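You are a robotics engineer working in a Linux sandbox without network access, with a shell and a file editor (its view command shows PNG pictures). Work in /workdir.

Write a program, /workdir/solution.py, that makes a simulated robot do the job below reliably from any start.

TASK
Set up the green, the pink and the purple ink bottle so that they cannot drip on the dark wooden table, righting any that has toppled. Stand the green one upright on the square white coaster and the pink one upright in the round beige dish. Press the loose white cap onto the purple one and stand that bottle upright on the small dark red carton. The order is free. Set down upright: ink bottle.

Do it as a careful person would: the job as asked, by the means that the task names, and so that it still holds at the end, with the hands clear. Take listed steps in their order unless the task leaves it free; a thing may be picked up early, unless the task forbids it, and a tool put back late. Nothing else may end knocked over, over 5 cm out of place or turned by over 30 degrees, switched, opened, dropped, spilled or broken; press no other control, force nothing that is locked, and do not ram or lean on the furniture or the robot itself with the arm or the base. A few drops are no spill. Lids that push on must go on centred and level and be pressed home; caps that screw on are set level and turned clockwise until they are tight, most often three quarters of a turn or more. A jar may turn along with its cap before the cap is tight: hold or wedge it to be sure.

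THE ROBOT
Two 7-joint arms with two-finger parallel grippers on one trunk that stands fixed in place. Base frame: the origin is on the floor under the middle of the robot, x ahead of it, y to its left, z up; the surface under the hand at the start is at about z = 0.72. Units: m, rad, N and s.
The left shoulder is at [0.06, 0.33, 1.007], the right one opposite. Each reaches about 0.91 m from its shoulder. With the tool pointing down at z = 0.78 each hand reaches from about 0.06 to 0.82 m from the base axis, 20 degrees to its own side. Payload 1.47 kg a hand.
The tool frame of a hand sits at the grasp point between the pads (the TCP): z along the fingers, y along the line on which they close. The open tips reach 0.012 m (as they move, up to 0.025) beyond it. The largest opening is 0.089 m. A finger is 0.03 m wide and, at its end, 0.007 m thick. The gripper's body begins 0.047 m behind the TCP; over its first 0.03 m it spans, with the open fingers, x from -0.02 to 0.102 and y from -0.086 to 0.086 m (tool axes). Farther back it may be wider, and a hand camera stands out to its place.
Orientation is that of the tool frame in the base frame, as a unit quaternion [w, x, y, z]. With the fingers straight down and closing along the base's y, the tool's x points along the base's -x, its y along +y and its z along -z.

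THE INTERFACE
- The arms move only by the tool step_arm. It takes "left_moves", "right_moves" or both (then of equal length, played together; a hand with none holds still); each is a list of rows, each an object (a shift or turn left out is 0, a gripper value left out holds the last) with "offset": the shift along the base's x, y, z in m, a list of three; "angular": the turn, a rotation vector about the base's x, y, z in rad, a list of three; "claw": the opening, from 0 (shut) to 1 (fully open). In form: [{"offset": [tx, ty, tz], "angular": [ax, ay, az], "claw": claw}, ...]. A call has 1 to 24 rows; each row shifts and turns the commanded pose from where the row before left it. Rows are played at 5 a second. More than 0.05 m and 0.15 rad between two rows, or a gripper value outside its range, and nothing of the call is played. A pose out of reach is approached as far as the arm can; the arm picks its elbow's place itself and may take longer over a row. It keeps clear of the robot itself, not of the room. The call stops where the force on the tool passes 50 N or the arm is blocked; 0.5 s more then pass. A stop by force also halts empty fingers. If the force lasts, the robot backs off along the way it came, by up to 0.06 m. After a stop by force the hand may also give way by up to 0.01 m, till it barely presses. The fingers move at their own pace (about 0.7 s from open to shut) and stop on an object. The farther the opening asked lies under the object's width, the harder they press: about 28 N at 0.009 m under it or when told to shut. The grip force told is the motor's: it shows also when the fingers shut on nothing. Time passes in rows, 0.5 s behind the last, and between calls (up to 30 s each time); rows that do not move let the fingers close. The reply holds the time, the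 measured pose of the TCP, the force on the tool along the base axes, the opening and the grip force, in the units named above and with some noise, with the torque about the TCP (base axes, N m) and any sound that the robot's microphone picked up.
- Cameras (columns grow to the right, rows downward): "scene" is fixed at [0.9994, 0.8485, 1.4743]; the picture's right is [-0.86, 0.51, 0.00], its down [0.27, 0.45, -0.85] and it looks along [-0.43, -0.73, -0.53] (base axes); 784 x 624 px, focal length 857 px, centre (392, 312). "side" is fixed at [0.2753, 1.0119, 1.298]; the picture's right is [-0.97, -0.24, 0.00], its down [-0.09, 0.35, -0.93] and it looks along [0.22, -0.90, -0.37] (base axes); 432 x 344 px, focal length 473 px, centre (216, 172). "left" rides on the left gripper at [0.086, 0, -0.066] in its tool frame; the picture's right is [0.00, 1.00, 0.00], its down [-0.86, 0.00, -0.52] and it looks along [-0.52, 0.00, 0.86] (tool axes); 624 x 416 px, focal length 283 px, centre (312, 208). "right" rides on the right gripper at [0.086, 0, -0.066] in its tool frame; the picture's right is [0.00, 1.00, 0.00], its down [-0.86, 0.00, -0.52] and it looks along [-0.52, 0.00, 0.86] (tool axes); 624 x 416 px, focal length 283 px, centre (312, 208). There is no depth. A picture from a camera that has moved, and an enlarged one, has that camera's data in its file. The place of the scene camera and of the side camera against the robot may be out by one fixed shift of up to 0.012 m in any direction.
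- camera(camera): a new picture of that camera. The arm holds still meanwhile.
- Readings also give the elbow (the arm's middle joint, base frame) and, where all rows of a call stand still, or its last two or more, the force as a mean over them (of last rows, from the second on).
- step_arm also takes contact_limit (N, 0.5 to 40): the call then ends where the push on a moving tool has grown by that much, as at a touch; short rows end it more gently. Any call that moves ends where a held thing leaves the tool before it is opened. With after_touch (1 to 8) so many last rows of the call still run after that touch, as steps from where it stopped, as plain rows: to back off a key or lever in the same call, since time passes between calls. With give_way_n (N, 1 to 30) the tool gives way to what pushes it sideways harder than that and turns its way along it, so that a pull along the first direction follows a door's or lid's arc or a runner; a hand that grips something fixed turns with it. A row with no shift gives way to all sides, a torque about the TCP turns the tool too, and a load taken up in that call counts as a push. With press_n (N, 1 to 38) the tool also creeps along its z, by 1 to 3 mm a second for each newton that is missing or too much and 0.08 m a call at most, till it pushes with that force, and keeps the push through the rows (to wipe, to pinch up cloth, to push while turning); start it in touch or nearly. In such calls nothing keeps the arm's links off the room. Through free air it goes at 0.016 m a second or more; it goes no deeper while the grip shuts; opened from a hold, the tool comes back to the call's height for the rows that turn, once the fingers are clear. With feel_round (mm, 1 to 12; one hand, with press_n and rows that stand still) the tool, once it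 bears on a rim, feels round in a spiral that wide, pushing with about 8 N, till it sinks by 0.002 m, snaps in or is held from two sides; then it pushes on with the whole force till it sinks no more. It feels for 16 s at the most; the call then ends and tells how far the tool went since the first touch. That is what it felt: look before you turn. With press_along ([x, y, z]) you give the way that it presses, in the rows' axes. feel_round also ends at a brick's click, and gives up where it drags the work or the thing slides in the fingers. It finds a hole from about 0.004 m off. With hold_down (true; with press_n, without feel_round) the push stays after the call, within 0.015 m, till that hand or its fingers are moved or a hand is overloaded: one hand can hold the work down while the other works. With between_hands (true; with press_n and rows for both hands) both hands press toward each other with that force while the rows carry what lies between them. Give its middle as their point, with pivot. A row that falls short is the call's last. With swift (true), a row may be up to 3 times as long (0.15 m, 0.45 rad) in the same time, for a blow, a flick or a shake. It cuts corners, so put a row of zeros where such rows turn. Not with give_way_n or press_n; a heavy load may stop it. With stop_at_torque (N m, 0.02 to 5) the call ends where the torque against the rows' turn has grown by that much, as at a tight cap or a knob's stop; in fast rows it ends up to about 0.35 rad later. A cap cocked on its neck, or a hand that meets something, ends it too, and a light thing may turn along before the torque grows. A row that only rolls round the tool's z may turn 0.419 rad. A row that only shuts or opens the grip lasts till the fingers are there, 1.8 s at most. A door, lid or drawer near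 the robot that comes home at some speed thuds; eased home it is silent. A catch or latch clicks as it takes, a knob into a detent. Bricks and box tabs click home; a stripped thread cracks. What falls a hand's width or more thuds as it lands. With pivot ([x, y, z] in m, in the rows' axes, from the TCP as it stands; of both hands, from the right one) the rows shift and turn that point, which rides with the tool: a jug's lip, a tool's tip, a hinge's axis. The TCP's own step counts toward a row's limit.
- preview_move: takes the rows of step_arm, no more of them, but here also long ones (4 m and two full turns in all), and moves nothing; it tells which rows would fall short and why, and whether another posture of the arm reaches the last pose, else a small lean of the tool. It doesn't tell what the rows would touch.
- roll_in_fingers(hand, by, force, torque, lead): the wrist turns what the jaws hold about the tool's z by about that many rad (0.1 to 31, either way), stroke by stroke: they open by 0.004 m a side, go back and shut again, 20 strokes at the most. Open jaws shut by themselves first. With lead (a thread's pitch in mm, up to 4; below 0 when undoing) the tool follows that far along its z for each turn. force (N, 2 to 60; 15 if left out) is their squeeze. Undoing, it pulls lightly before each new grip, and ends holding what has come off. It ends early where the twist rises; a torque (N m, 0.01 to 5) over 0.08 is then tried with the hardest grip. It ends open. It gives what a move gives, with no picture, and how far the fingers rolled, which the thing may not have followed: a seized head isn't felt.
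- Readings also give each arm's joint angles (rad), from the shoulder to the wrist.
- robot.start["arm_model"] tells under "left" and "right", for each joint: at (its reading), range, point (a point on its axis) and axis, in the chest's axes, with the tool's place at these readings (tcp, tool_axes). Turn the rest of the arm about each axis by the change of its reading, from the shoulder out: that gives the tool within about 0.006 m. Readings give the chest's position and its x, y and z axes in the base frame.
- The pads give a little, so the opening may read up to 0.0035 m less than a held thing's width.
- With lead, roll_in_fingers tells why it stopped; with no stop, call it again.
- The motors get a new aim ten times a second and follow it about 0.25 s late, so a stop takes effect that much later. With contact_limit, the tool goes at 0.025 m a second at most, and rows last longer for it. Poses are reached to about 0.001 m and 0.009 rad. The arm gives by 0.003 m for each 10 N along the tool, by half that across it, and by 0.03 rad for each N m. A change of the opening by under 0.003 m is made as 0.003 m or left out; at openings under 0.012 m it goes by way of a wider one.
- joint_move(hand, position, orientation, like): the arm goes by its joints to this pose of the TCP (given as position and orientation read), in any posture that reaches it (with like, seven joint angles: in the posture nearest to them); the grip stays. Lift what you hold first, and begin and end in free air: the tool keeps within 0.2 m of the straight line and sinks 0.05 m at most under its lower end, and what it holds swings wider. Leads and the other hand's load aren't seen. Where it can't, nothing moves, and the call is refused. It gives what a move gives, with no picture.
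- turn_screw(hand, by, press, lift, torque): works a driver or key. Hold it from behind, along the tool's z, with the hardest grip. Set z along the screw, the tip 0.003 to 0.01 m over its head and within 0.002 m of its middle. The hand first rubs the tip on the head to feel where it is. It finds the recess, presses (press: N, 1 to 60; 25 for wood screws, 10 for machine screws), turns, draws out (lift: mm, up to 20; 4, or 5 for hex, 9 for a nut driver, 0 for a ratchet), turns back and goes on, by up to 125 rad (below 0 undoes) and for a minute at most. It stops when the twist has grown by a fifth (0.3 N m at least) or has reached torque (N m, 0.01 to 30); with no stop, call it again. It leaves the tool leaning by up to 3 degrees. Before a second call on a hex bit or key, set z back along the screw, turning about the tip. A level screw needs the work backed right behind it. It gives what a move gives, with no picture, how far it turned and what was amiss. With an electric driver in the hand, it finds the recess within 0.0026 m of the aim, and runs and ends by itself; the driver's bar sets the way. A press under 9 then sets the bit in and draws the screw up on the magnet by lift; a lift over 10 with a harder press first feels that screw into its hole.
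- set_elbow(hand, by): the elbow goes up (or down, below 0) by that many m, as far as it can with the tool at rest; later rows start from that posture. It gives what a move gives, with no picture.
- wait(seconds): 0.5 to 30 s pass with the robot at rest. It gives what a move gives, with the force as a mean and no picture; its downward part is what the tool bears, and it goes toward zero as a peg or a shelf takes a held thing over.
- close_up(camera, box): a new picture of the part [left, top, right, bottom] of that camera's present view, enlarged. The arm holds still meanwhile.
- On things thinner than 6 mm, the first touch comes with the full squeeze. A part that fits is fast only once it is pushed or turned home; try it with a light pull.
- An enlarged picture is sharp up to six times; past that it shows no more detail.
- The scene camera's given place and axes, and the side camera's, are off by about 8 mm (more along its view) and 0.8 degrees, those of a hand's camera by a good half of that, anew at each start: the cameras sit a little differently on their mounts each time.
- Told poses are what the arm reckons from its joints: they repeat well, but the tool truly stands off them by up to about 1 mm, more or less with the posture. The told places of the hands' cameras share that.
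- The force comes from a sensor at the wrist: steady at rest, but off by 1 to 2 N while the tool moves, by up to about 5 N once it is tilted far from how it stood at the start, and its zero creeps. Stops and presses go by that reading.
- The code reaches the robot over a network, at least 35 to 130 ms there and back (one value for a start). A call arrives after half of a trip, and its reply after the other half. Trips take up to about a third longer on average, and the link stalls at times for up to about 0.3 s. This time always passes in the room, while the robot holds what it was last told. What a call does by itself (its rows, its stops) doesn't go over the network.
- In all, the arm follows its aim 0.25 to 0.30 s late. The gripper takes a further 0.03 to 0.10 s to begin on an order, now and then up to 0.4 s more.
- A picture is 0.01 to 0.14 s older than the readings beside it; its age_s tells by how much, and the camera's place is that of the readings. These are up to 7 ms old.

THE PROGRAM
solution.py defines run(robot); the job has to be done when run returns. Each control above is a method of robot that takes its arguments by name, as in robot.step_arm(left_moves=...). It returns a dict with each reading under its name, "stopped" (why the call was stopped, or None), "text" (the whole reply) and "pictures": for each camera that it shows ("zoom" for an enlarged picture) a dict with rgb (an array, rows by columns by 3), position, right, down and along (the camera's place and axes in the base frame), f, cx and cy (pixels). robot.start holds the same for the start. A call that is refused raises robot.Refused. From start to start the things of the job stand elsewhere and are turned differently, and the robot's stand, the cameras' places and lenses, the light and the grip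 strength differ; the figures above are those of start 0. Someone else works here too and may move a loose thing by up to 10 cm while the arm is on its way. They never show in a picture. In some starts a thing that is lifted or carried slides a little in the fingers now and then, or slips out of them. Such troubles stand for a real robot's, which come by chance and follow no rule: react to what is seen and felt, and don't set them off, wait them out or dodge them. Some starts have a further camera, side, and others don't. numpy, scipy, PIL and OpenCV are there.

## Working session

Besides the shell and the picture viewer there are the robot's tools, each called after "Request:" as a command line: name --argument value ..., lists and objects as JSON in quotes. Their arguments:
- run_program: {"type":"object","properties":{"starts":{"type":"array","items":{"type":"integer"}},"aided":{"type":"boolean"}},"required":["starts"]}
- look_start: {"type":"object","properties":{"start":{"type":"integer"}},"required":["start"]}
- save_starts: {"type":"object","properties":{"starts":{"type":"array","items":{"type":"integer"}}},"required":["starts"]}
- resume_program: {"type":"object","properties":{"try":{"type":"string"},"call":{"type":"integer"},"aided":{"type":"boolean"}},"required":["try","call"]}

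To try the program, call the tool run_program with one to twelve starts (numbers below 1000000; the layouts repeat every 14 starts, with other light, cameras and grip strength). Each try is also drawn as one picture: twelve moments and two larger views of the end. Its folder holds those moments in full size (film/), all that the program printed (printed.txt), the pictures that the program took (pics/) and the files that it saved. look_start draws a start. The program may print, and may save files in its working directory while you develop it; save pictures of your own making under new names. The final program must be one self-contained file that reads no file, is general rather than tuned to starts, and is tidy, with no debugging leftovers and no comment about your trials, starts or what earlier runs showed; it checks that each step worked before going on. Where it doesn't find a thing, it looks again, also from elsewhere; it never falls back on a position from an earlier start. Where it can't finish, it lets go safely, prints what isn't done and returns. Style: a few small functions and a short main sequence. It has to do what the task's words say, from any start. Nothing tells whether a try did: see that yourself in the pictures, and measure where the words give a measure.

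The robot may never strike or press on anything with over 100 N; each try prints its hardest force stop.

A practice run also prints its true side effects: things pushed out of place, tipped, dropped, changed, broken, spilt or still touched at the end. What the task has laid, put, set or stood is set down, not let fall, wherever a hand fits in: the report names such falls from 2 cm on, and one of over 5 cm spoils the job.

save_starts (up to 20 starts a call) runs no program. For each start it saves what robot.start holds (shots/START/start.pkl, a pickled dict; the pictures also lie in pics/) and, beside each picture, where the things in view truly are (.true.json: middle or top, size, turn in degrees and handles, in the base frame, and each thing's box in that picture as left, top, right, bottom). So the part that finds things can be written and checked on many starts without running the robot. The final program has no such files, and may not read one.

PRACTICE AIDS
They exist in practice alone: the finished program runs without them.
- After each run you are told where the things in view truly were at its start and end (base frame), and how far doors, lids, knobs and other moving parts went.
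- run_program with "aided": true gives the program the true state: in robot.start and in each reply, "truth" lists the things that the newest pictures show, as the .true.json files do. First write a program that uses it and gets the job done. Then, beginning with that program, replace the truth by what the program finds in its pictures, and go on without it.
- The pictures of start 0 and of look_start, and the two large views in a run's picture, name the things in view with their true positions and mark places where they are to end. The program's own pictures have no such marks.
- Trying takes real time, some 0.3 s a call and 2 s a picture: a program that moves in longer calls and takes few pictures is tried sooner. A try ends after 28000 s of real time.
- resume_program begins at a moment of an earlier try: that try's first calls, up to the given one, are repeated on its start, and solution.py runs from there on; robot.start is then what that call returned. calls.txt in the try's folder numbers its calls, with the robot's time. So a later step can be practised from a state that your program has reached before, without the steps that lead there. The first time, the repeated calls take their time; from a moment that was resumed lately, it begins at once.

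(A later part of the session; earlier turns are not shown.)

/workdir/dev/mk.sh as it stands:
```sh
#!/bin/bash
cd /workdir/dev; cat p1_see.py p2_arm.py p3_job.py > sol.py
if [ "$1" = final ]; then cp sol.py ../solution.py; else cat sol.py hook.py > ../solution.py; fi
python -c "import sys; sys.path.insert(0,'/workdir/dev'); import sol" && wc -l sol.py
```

```bash
cd /workdir/dev && sed -n 1,300p p3_job.py
```

```text
# ---------------------------------------------------------------- planning

@dataclass
class Way:
    """A pose of the tool, the arm's posture for it, and the room that it leaves round the hand."""
    cost: float
    p: np.ndarray
    R: np.ndarray
    q: np.ndarray
    gap: float


@dataclass
class Plan:
    cost: float
    hand: Hand
    grip: Thing
    taking: Way
    setting: Way


def grip_of(thing, angle, height, depth=0.007):
    """The thing in the tool's frame, held at this height, its axis this many degrees off the wrist."""
    R = spin(Y, np.radians(180 - angle))
    return replace(thing, p=Z * depth - height * R[:, 2], R=R)


def setting_grips(thing):
    """Grips with which the thing can be set down upright, each with its drawback."""
    if thing.name == "cap":
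        choices = [(0, 0.007, 0), (12, 0.007, 0.3), (-12, 0.007, 0.3), (88, 0.017, 3), (-88, 0.017, 3)]
        return [(grip_of(thing, angle, height, 0.019), cost) for angle, height, cost in choices]
    top = thing.shape.height - 0.022 * (thing.shape is not SHAPES["purple"])
    return [(grip_of(thing, side * angle, top - below), 0.2 * (not 20 <= angle <= 65) + 5 * below)
            for side in (1, -1) for angle in (5, 20, 35, 50, 65, 78, 88) for below in (0.015, 0.026)]


def passing_grips(thing):
    """Grips near the base that leave the top free for the other hand."""
    return [(grip_of(thing, side * angle, height), 1.5 + abs(height - 0.028) * 30 + abs(angle - 100) / 100)
            for side in (1, -1) for angle in (70, 85, 100, 112, 125) for height in np.arange(4, 37, 8) / 1000]


def tool_pose(grip, p, axis, near):
    """The tool's pose, turned least from near, that puts the gripped thing's base and axis here."""
    R = along(axis, near @ grip.axis) @ near
    return p - R @ grip.p, R


def stance(hand, grip, p, axis, obstacles, floor=0.0):
    """The cheapest ways for the hand to have a thing at this place, which may rest on a floor."""
    opening = 2 * grip.shape.radius + 0.008
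    boxes = hand_boxes(opening)
    R = along(axis) @ spin(Z, np.arange(24) * np.pi / 12) @ grip.R.T
    back = kept_above(floor, p - R @ grip.p, R, opening)
    p = p - R @ grip.p - back[:, None] * R[:, :, 2]
    cost, q = hand.best_postures(p, R, obstacles, hand.joints if hand.held else None)
    ways = []
    for i in np.flatnonzero((cost < 5) & (back < 0.0175) & (lowest(p, R, boxes[1:]) > obstacles.table + 0.005)):
        gap = obstacles.gap(p[i], R[i], boxes)
        crowding = 3 * np.exp(-gap / 0.004) + 0.5 * np.exp(-gap / 0.012)
        ways.append(Way(cost[i] + 20 * back[i] + crowding, p[i], R[i], q[i], gap))
    return sorted(ways, key=lambda way: way.cost)[:3]


def opening_for(thing, gap):
    return 2 * thing.shape.radius + 0.008 + np.clip(gap - 0.004, 0, 0.014)


# ---------------------------------------------------------------- the job

# The left hand's survey: x, y, height over the table, heading, lean. It rests at the last one.
VIEWPOINTS = np.array([(0.50, 0.07, 0.31, -0.09, 0.58), (0.72, 0.08, 0.27, -0.17, 0.38),
                       (0.66, 0.28, 0.28, -1.48, 0.91), (0.45, 0.29, 0.31, -0.61, 0.85)])


class Job:
    def __init__(self, robot):
        self.robot, self.readings = robot, dict(robot.start)
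        self.hands = left, right = [Hand(robot, name, self.readings) for name in SIGN]
        left.other, right.other = right, left
        self.table, self.mounts, self.whites = 0.72, None, None
        self.things, self.clutter, self.free_spot = {}, np.empty((0, 3)), None
        self.capped, self.setbacks = False, 0

    # ---- moving

    def obstacles(self, hand, *but):
        things = [thing.points[::2] for name, thing in self.things.items() if name not in but]
        return Obstacles(np.concatenate([self.clutter, *things, *hand.other.parts(5)]), self.table)

    def travel(self, hand, p, R, q, opening=None):
        """Up, across and down to a pose, in a posture like q; a load goes no higher than it must."""
        (start, R0), obstacles = hand.pose, self.obstacles(hand)
        boxes = hand_boxes(max(hand.width, opening or 0), hand.held)
        heights = np.arange(0.03, 0.34, 0.015) if hand.held else np.arange(0.24, 0.03, -0.02)
        ups, overs = (np.array([np.r_[end[:2], max(end[2], self.table + h)] for h in heights]) for end in (start, p))
        costs_up, firsts = hand.best_postures(ups, np.array([R0] * len(ups)), obstacles, hand.joints, 3)
        costs_over, lasts = hand.best_postures(overs, np.array([R] * len(overs)), obstacles, q, 3)

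        def room(i):
            _, wrists, ps, Rs = hand.links(np.linspace(firsts[i], lasts[i], 30))
            return min(0.02, lowest(ps, Rs, boxes).min() - self.table, obstacles.distance(wrists).min() - 0.06,
                       *(obstacles.gap(*pose, boxes) for pose in zip(ps, Rs)))

        best = max(np.flatnonzero(((costs_up < 9) | (ups[:, 2] == start[2])) & (costs_over < 9)), key=room, default=None)
        if best is None or room(best) < -0.004:
            raise Trouble(f"the {hand.name} hand has no free way")
        if ups[best, 2] > start[2]:
            hand.move(ups[best])
        hand.swing(lasts[best])
        if overs[best, 2] > p[2] or opening is not None:
            hand.move(p, R, opening)

    def visit(self, hand, viewpoint, opening=None):
        x, y, height, yaw, lean = viewpoint
        p, R = np.array([x, hand.sign * y, self.table + height]), leaning(hand.sign * yaw, lean)
        if np.linalg.norm(hand.pose[0] - p) > 0.005:
            q = hand.best_postures(p[None], R[None], self.obstacles(hand), hand.joints)[1][0]
            self.travel(hand, p, R, q, opening)

    def rest(self, hand):
        self.visit(hand, VIEWPOINTS[-1])

    # ---- looking

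    def picture(self, camera):
        parts = [part for hand in self.hands for part in hand.parts(2)]
        return View(camera, self.robot.camera(camera=camera)["pictures"][camera], parts)

    def develop(self, views):
        return [view.develop(self.mounts[view.camera], self.whites[view.camera]) for view in views]

    def tour(self):
        """Pictures from the survey's viewpoints, a little different each time."""
        shifts = bool(self.mounts) * RANDOM.uniform(-1, 1, (4, 5)) * [0.02, 0.02, 0, 0.15, 0.05]
        shifts[-1] = 0
        free = [hand for hand in self.hands if not hand.held]
        views = [self.picture(hand.name) for hand in self.hands if hand.held]
        for hand in free:
            self.rest(hand)
        for hand in free:
            hand.set_fingers(0.02)
            for viewpoint in (VIEWPOINTS + shifts)[2 * (len(free) < 2):]:
                self.visit(hand, viewpoint)
                views.append(self.picture(hand.name))
        return views + [self.picture("scene")]

    def survey(self):
        """Looks from all round and finds every thing that is not in a hand."""
        views = self.tour()
        if not self.mounts:
            first = [View(name, self.robot.start["pictures"][name]) for name in SIGN]
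            self.mounts, self.table = calibrate(first + views, self.table)
            self.whites = {name: np.median([white_of(v.rgb) for v in views if v.camera == name], axis=0)
                           for name in self.mounts}
        views, cells = self.develop(views), grid(self.table)
        volume = colour_volume(views, cells)
        held = [hand.held.name for hand in self.hands if hand.held]
        before, self.things = self.things, {}
        for name, shape in SHAPES.items():
            if name in held or name == "cap" and self.capped:
                continue
            if held and name in before and not vacated(before[name], views):
                self.things[name] = before[name]
                continue
            shape = CAPPED_PURPLE if name == "purple" and self.capped else shape
            thing = find(name, shape, views, volume, cells, self.table, list(self.things.values()))
            if name == "cap" and "purple" in self.things:
                thing = max(thing, self.cap_on_top(views), key=lambda cap: merit(cap, views))
            if merit(thing, views) > 0.35:
                self.things[name] = thing
        if not held:
            self.clutter, self.free_spot = carve(views, cells, self.things.values())

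    def cap_on_top(self, views):
        purple = self.things["purple"]
        return fit(Thing("cap", SHAPES["cap"], purple.at(0.09), purple.R), views, purple.R.T[:2] * 0.0015)

    def check_scene(self):
        """Makes sure that nothing has been moved; returns the pictures."""
        views = self.develop([self.picture(camera) for camera in ("left", "right", "scene")])
        for name, thing in self.things.items():
            if vacated(thing, views):
                raise Trouble(f"the {name} is not where it was")
        return views

    def look(self, point, radius):
        """Enlarged pictures of a place, after a check of the whole scene."""
        close = []
        for view in self.check_scene():
            size, centre = np.array(view.rgb.shape[1::-1]), view.project(point)
            distance = np.linalg.norm(point - view.p)
            if (centre > 0).all() and (centre < size).all():
                half = radius * view.f / distance
                box = np.r_[np.maximum(centre - half, 0), np.minimum(centre + half, size)]
                reply = self.robot.close_up(camera=view.camera, box=[int(edge) for edge in box])
                nearer = [part for part in view.blinds if np.linalg.norm(part.mean(0) - view.p) < distance + 0.005]
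                close.append(View(view.camera, reply["pictures"]["zoom"], nearer))
        if not close:
            raise Trouble("no camera sees the place")
        return self.develop(close)

    def look_at(self, thing):
        return self.look(thing.middle, 0.02 + 0.55 * thing.shape.height)

    def refit(self, name, views):
        """Corrects a resting thing's place on the level where it is known to rest."""
        old = self.things[name]
        turns = [] if old.upright else [Z * 0.002 / old.shape.height]
        new = self.things[name] = fit(old, views, [X * 0.002, Y * 0.002], turns)
        if np.linalg.norm(new.p - old.p) > 0.008 or not shows(new, views):
            raise Trouble(f"the {name} does not look as expected")
        return new

    def refit_load(self, hand, views):
        """Finds out whether a held bottle has slid or turned in the fingers."""
        (p, R), load = hand.pose, hand.load
        seen = fit(load, views, R.T[::2] * 0.005, [R[:, 1] * 0.12], rounds=14)
        if gain(load, seen.p[None], seen.R[None], views)[0] > 0.06:
            hand.held = seen.gripped(p, R)

    # ---- planning

    def cheapest(self, choices):
        """The cheapest way or plan; after setbacks, chance has a say."""
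        return min(choices, key=lambda choice: choice.cost + 0.4 * self.setbacks * RANDOM.random(), default=None)

    def seat(self, support):
        """Where a thing's base belongs on this support (None: on the bare table)."""
        if support is None:
            return self.free_spot
        return self.things[support].at(0.005 if support == "dish" else self.things[support].shape.height)

    def meeting(self, giver):
        """Base and axis of a bottle that this hand holds out to the other."""
        return np.array([0.53, 0.04 * giver.sign, self.table + 0.18]), unit(np.array([0, -giver.sign, 0.48]))

    def plans(self, thing, hand, grips, p, axis, support=None):
        """The ways for this hand to take the thing and bring its base and axis there."""
        here, there = self.obstacles(hand, thing.name), self.obstacles(hand, thing.name, support)
        floor = 0 if hand.other.held else thing.points[:, 2].min()
        for grip, drawback in grips:
            takings = stance(hand, grip, thing.p, thing.axis, here, floor)
            for taking, setting in itertools.product(takings, takings and stance(hand, grip, p, axis, there)):
                cost = drawback + taking.cost + setting.cost + 0.03 * effort(taking.q, setting.q)
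                yield Plan(cost, hand, grip, taking, setting)

    def best_plan(self, thing, support):
        """The cheapest plan for either hand; a lying bottle may be taken to be handed over."""
        plans = []
        for hand in self.hands:
            plans += self.plans(thing, hand, setting_grips(thing), self.seat(support), Z, support)
            if not thing.upright and thing.name in PLACES:
                plans += self.plans(thing, hand, passing_grips(thing), *self.meeting(hand))
        return self.cheapest(plans)

    def setting_way(self, hand, support):
        way = self.cheapest(stance(hand, hand.held, self.seat(support), Z, self.obstacles(hand, support)))
        return way if way and way.gap > 0 else None

    def pressing_way(self):
        """The plan that puts shut fingertips on the tip of the purple bottle's cap."""
        tip = Thing("cap", SHAPES["cap"], Z * (FINGER_TIP + 0.022), spin(Y, np.pi))
        return self.cheapest(Plan(way.cost, hand, tip, way, way) for hand in self.hands
                             for way in stance(hand, tip, self.seat("purple"), Z, self.obstacles(hand, "cap", "purple")))

    # ---- acting

    def take(self, plan, thing):
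        """Grips a thing that rests or that the other hand holds out."""
        hand, giver, way = plan.hand, plan.hand.other, plan.taking
        opening = opening_for(thing, way.gap)
        self.travel(hand, way.p - 0.07 * way.R[:, 2], way.R, way.q, opening)
        views = self.look_at(thing)
        if giver.held:
            self.refit_load(giver, views)
            if np.linalg.norm(giver.load.middle - thing.middle) > 0.008:
                raise Trouble(f"the {thing.name} has slid in the fingers")
        thing = giver.load if giver.held else self.refit(thing.name, views)
        p, R = tool_pose(plan.grip, thing.p, thing.axis, way.R)
        if not giver.held:
            p = p - R[:, 2] * kept_above(thing.points[:, 2].min(), p, R, opening)
        hand.move(p - 0.055 * R[:, 2], R)
        hand.engaged = opening
        hand.move_exactly(p, R, contact_limit=6)
        self.check_scene()
        hand.grip(thing)
        self.things.pop(thing.name, None)
        if giver.held:
            giver.let_go()
            self.rest(giver)

    def hand_over(self, giver, support):
        way = self.cheapest(stance(giver, giver.held, *self.meeting(giver), self.obstacles(giver)))
        if way is None or giver.held.name == "cap":
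            raise Trouble(f"the {giver.held.name} can be neither set down nor handed over")
        self.travel(giver, way.p, way.R, way.q)
```

```bash
cd /workdir/dev && sed -n 300,700p p3_job.py
```

```text
        self.travel(giver, way.p, way.R, way.q)
        self.refit_load(giver, self.look_at(giver.load))
        giver.engaged, load = opening_for(giver.held, 0.03), giver.load
        plan = self.cheapest(self.plans(load, giver.other, setting_grips(load), self.seat(support), Z, support))
        if plan is None or plan.taking.gap < 0.001:
            raise Trouble(f"the other hand cannot get at the {load.name}")
        self.take(plan, load)

    def set_down(self, hand, support, way):
        """Stands the held thing on the support, lets go and sees that it stands."""
        p, R = way.p, way.R
        name, hover = hand.held.name, Z * (0.05 if support == "dish" else 0.025)
        self.travel(hand, p + hover, R, way.q)
        for _ in range(4):
            views = self.look(self.seat(support) + hover * (name != "cap"), 0.09)
            if support:
                self.refit(support, views)
            if name != "cap":
                self.refit_load(hand, views)
            aim, (p, R) = p, tool_pose(hand.held, self.seat(support), Z, R)
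            if np.linalg.norm(p - aim) < 0.005 and hand.load.axis[2] > np.cos(0.05):
                break
            hand.move(p + hover, R)
        else:
            raise Trouble(f"the {name} keeps sliding in the fingers")
        hand.move_exactly(p + 0.008 * Z, R, contact_limit=5)
        if not hand.touch_down(0.02):
            raise Trouble(f"the {name} found no footing")
        self.check_scene()
        load = hand.load
        self.things[name] = replace(load, p=np.r_[load.p[:2], self.seat(support)[2]], R=np.eye(3))
        hand.engaged = opening_for(load, way.gap)
        hand.let_go()
        self.refit(name, self.look_at(load))
        self.rest(hand)

    def put_aside(self, hand):
        """Stands or lays the load on the freest patch of the table."""
        length, middle = hand.held.shape.height, self.free_spot + Z * (FINGER_TIP - 0.005)
        places = [(self.free_spot, Z)] + [(middle - heading(a) * length / 2, heading(a)) for a in range(6)]
        ways = [stance(hand, hand.held, *place, self.obstacles(hand)) for place in places]
        way = self.cheapest(ways[0] or sum(ways, []))
        if way is None:
            raise Trouble(f"there is no place for the {hand.held.name}")
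        self.travel(hand, way.p + 0.035 * Z, way.R, way.q)
        hand.play([{"offset": [0, 0, -0.003]}] * 20, contact_limit=3)
        hand.let_go()

    def ease_out(self, thing):
        """Drags a lying thing lengthwise out of a tight spot, with shut fingertips on its back."""
        r, length, plans = thing.shape.radius, thing.shape.height, []
        for hand in self.hands:
            obstacles = self.obstacles(hand, thing.name)
            for side, stroke, share, aside in itertools.product(
                    (1, -1), (-0.045, 0.045), (0.12, 0.3, 0.5), (-0.006, 0, 0.006)):
                R = leaning(np.arctan2(thing.axis[1], thing.axis[0]) + side * np.pi / 2, 0)
                p, shift = thing.at(share * length) + (r + FINGER_TIP) * Z + aside * R[:, 0], stroke * thing.axis
                gap = min(obstacles.gap(p + t * shift, R, hand_boxes(0)) for t in (0, 0.5, 1))
                room = obstacles.tree.query(thing.at((stroke > 0) * length) + np.outer((0.5, 1), shift))[0].min() - r
                (strain,), (q,) = hand.best_postures(p[None], R[None], obstacles)
                way = Way(strain + np.exp(-gap / 0.004) + np.exp(-room / 0.008) + 10 * stroke, p, R, q, gap)
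                plans.append(Plan(way.cost, hand, thing, way, replace(way, p=p + shift)))
        plan = self.cheapest(plans)
        hand, way = plan.hand, plan.taking
        if plan.cost > 5 or abs(thing.axis[2]) > 0.1:
            return False
        self.travel(hand, way.p + 0.05 * Z, way.R, way.q, 0)
        p = way.p + self.refit(thing.name, self.look_at(thing)).middle - thing.middle
        hand.move_exactly(p + 0.008 * Z, way.R, contact_limit=5)
        if hand.touch_down(0.02):
            hand.play([{"offset": [0, 0, -0.001]}] + [{"offset": ((plan.setting.p - way.p) / 10).tolist()}] * 10,
                      contact_limit=12)
        hand.move(hand.pose[0] + 0.05 * Z)
        return True

    def press_cap(self):
        """Presses the cap straight down until it snaps on, if it sits centred."""
        plan = self.pressing_way()
        if plan is None:
            raise Trouble("the cap is out of reach")
        hand, way = plan.hand, plan.taking
        self.travel(hand, way.p + 0.025 * Z, way.R, way.q, 0.02)
        views = self.look(self.seat("purple"), 0.06)
        purple = self.refit("purple", views)
        cap = self.things["cap"] = self.cap_on_top(list(registered(views, purple)) or views)
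        if not shows(cap, views):
            raise Trouble("the cap is not on the bottle")
        if np.linalg.norm((cap.p - purple.p)[:2]) > 0.0016:
            return self.rest(hand)
        hand.set_fingers(0)
        hand.move_exactly(cap.at(0.022 + FINGER_TIP + 0.007), way.R, contact_limit=5)
        if not hand.touch_down(0.013):
            raise Trouble("the fingers did not meet the cap")
        (p, R), sent = hand.pose, np.zeros(6)
        while not self.capped and sent[2] > -0.045 and self.readings[hand.name + "_ft_force"][2] < 42:
            drift = np.r_[(p - hand.pose[0])[:2] * 0.7, -0.002, rotvec(R @ hand.pose[1].T) * 0.5]
            reply = hand.play([{"offset": drift[:3].tolist(), "angular": drift[3:].tolist()}, {}])
            sent += drift
            self.capped = any(sound in str(reply.get("heard")) for sound in ("snap", "click"))
            if reply["stopped"] or hand.pose[0][2] < p[2] - 0.008:
                break
        hand.play([{"offset": (-sent[:3] / 3).tolist(), "angular": (-sent[3:] / 3).tolist()}] * 3)
        hand.move(p + 0.04 * Z, R)
        if not self.capped:
            raise Trouble("the cap did not snap on")
        del self.things["cap"]
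        self.things["purple"] = replace(purple, shape=CAPPED_PURPLE)
        self.rest(hand)

    # ---- deciding

    def stands_on(self, name, support, slack):
        if name not in self.things or support not in self.things:
            return False
        off = self.things[name].p - self.seat(support)
        return self.things[name].upright and np.linalg.norm(off[:2]) < slack and abs(off[2]) < 0.008

    def undone(self):
        bottles = [name for name in ("pink", "green", "purple") if not self.stands_on(name, PLACES[name], 0.017)]
        return bottles + ["cap"] * (not self.capped)

    def destination(self, name):
        """The purple bottle stays on the table (None) until it has its cap."""
        return "purple" if name == "cap" else None if name == "purple" and not self.capped else PLACES[name]

    def next_moves(self):
        """What could be moved now, in the order preferred."""
        things, undone = self.things, self.undone()
        if "purple" in things and not self.capped:
            pressing = things["purple"].upright and self.pressing_way()
            yield "cap" if pressing and pressing.cost < 3 else "purple"
        yield from (name for name in ("pink", "green") if name in undone)
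        if self.capped and "purple" in undone:
            # on the carton it would stand in the way to a pink bottle that lies beside the carton
            if "pink" not in undone or not {"pink", "purple", "carton"} <= set(things):
                yield "purple"
            elif min(("purple", "carton"), key=lambda n: np.linalg.norm(things[n].p - things["pink"].middle)) == "purple":
                yield "purple"

    def choose_plan(self):
        """The first plan that leaves ample room, or else the cheapest; and a thing that lies too tight."""
        plans, stuck = [], None
        for name in self.next_moves():
            if {name, self.destination(name)} <= {None, *self.things}:
                plan = self.best_plan(self.things[name], self.destination(name))
                if plan and min(plan.taking.gap, plan.setting.gap) > 0.006:
                    return plan, None
                if (plan is None or plan.taking.gap < 0.002) and not self.things[name].upright:
                    stuck = self.things[name]
                plans += [plan] * bool(plan)
        plan = self.cheapest(plans)
        return plan, stuck if plan is None or plan.taking.gap < 0.002 else None

    def deliver(self, hand):
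        """Brings the load one step on: to its place, to the other hand, or aside if neither works."""
        support = self.destination(hand.held.name)
        if self.setbacks > 2:
            self.put_aside(hand)
            return self.survey()
        if support not in {None, *self.things}:
            raise Trouble(f"the {support} is not in sight")
        way = self.setting_way(hand, support)
        return self.set_down(hand, support, way) if way else self.hand_over(hand, support)

    def advance(self):
        """Does the next piece of the job."""
        for hand in self.hands:
            if hand.held:
                return self.deliver(hand)
        if self.stands_on("cap", "purple", 0.0016):
            return self.press_cap()
        plan, stuck = self.choose_plan()
        if stuck and self.ease_out(stuck):
            return self.survey()
        if plan is None or plan.cost > 15:
            raise Trouble("no safe move is in sight")
        self.take(plan, self.things[plan.grip.name])
        self.setbacks = 0

    def back_off(self):
        """After trouble: frees empty fingers and lifts a load clear."""
        self.setbacks += 1
        for hand in self.hands:
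            try:
                if hand.held and hand.load.points[:, 2].min() < self.table + 0.13:
                    hand.move(hand.pose[0] + 0.04 * Z)
                elif hand.engaged and not hand.held:
                    hand.let_go()
            except (Trouble, self.robot.Refused) as trouble:
                print("While backing off:", trouble)


def run(robot):
    job = Job(robot)
    for _ in range(16):
        try:
            job.survey()
            if not job.undone():
                print("All three bottles stand in their places and the purple one is capped.")
                return
            for _ in range(16):
                if job.undone():
                    job.advance()
        except (Trouble, robot.Refused) as trouble:
            print("Looking again:", trouble)
            job.back_off()
    try:
        for hand in job.hands:
            if hand.held:
                job.put_aside(hand)
            job.rest(hand)
    except (Trouble, robot.Refused) as trouble:
        print("While letting go:", trouble)
    print("Not done:", ", ".join(job.undone()) or "the last check")
```

```bash
cd /workdir/dev && ./mk.sh && ls ../runs
```

```text
1155 sol.py
002_start0
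003_start0
004_start0
004_start6
004_start8
005_start28
005_start29
005_start30
005_start31
005_start32
006_start33
006_start34
006_start35
006_start36
006_start37
006_start39
006_start40
006_start41
006_start43
006_start45
007_start32
008_start28
008_start36
008_start37
```

Request:
run_program --starts '[28]' --aided true

```text
start 28: the program ran to its end; ended at 273 s after 260 calls; force stops 0; side effects: ink refill is still touched; picture: runs/009_start28/film.png
truly, at the start (base frame, m): ink refill middle [0.62, 0.097, 0.79], turned -180.0 degrees; coaster blank middle [0.495, -0.184, 0.722], turned -127.0 degrees; ink refill middle [0.691, 0.017, 0.734], turned -106.0 degrees; sorting dish middle [0.471, 0.127, 0.738], turned -170.0 degrees; ink refill middle [0.622, -0.04, 0.765], turned 27.0 degrees; gems carton middle [0.798, 0.045, 0.75], turned 148.0 degrees; ink refill cap middle [0.62, 0.097, 0.841], turned -180.0 degrees; ink refill cap middle [0.625, -0.2, 0.825], turned 180.0 degrees; packing tape middle [0.495, 0.285, 0.744], turned 180.0 degrees; ink refill middle [0.625, -0.2, 0.769], turned 180.0 degrees; storage box middle [0.66, -0.2, 0.795], turned 180.0 degrees; ink refill cap middle [0.53, 0.03, 0.731], turned 180.0 degrees; rubber stamp middle [0.64, 0.09, 0.735], turned 180.0 degrees; paper pad middle [0.764, 0.219, 0.75], turned 179.0 degrees; paper pad middle [0.76, 0.223, 0.738], turned 178.0 degrees; lid middle [0.785, -0.19, 0.814], turned 180.0 degrees
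truly, at the end (base frame, m): ink refill middle [0.62, 0.097, 0.79], turned -180.0 degrees; coaster blank middle [0.495, -0.184, 0.722], turned -127.0 degrees; ink refill middle [0.691, 0.017, 0.939], turned -106.0 degrees; sorting dish middle [0.471, 0.127, 0.738], turned -170.0 degrees; ink refill middle [0.623, -0.039, 0.765], turned 27.0 degrees; gems carton middle [0.798, 0.045, 0.75], turned 148.0 degrees; ink refill cap middle [0.745, 0.001, 0.939], turned -106.0 degrees; ink refill cap middle [0.623, -0.039, 0.821], turned 151.0 degrees; ink refill cap middle [0.62, 0.097, 0.841], turned -180.0 degrees; rubber stamp middle [0.64, 0.09, 0.735], turned 180.0 degrees; lid middle [0.785, -0.19, 0.814], turned 180.0 degrees; ink refill cap middle [0.625, -0.2, 0.825], turned 180.0 degrees; storage box middle [0.66, -0.2, 0.795], turned 180.0 degrees; button jar middle [0.785, -0.19, 0.769], turned 180.0 degrees; packing tape middle [0.495, 0.285, 0.744], turned 180.0 degrees; ink refill middle [0.625, -0.2, 0.769], turned 180.0 degrees
Looking again: it found no way there; nothing moved
Looking again: it found no way there; nothing moved
Looking again: it found no way there; nothing moved
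Looking again: the right hand has no free way
Looking again: the right hand has no free way
Looking again: the right hand has no free way
Looking again: the right hand has no free way
Looking again: the right hand has no free way
Looking again: it found no way there; nothing moved
Looking again: it found no way there; nothing moved
Looking again: the right hand has no free way
Looking again: the right hand has no free way
Looking again: it found no way there; nothing moved
Looking again: it found no way there; nothing moved
Looking again: the right hand has no free way
Looking again: the right hand has no free way
While letting go: the right hand has no free way
Not done: pink, green, purple
```

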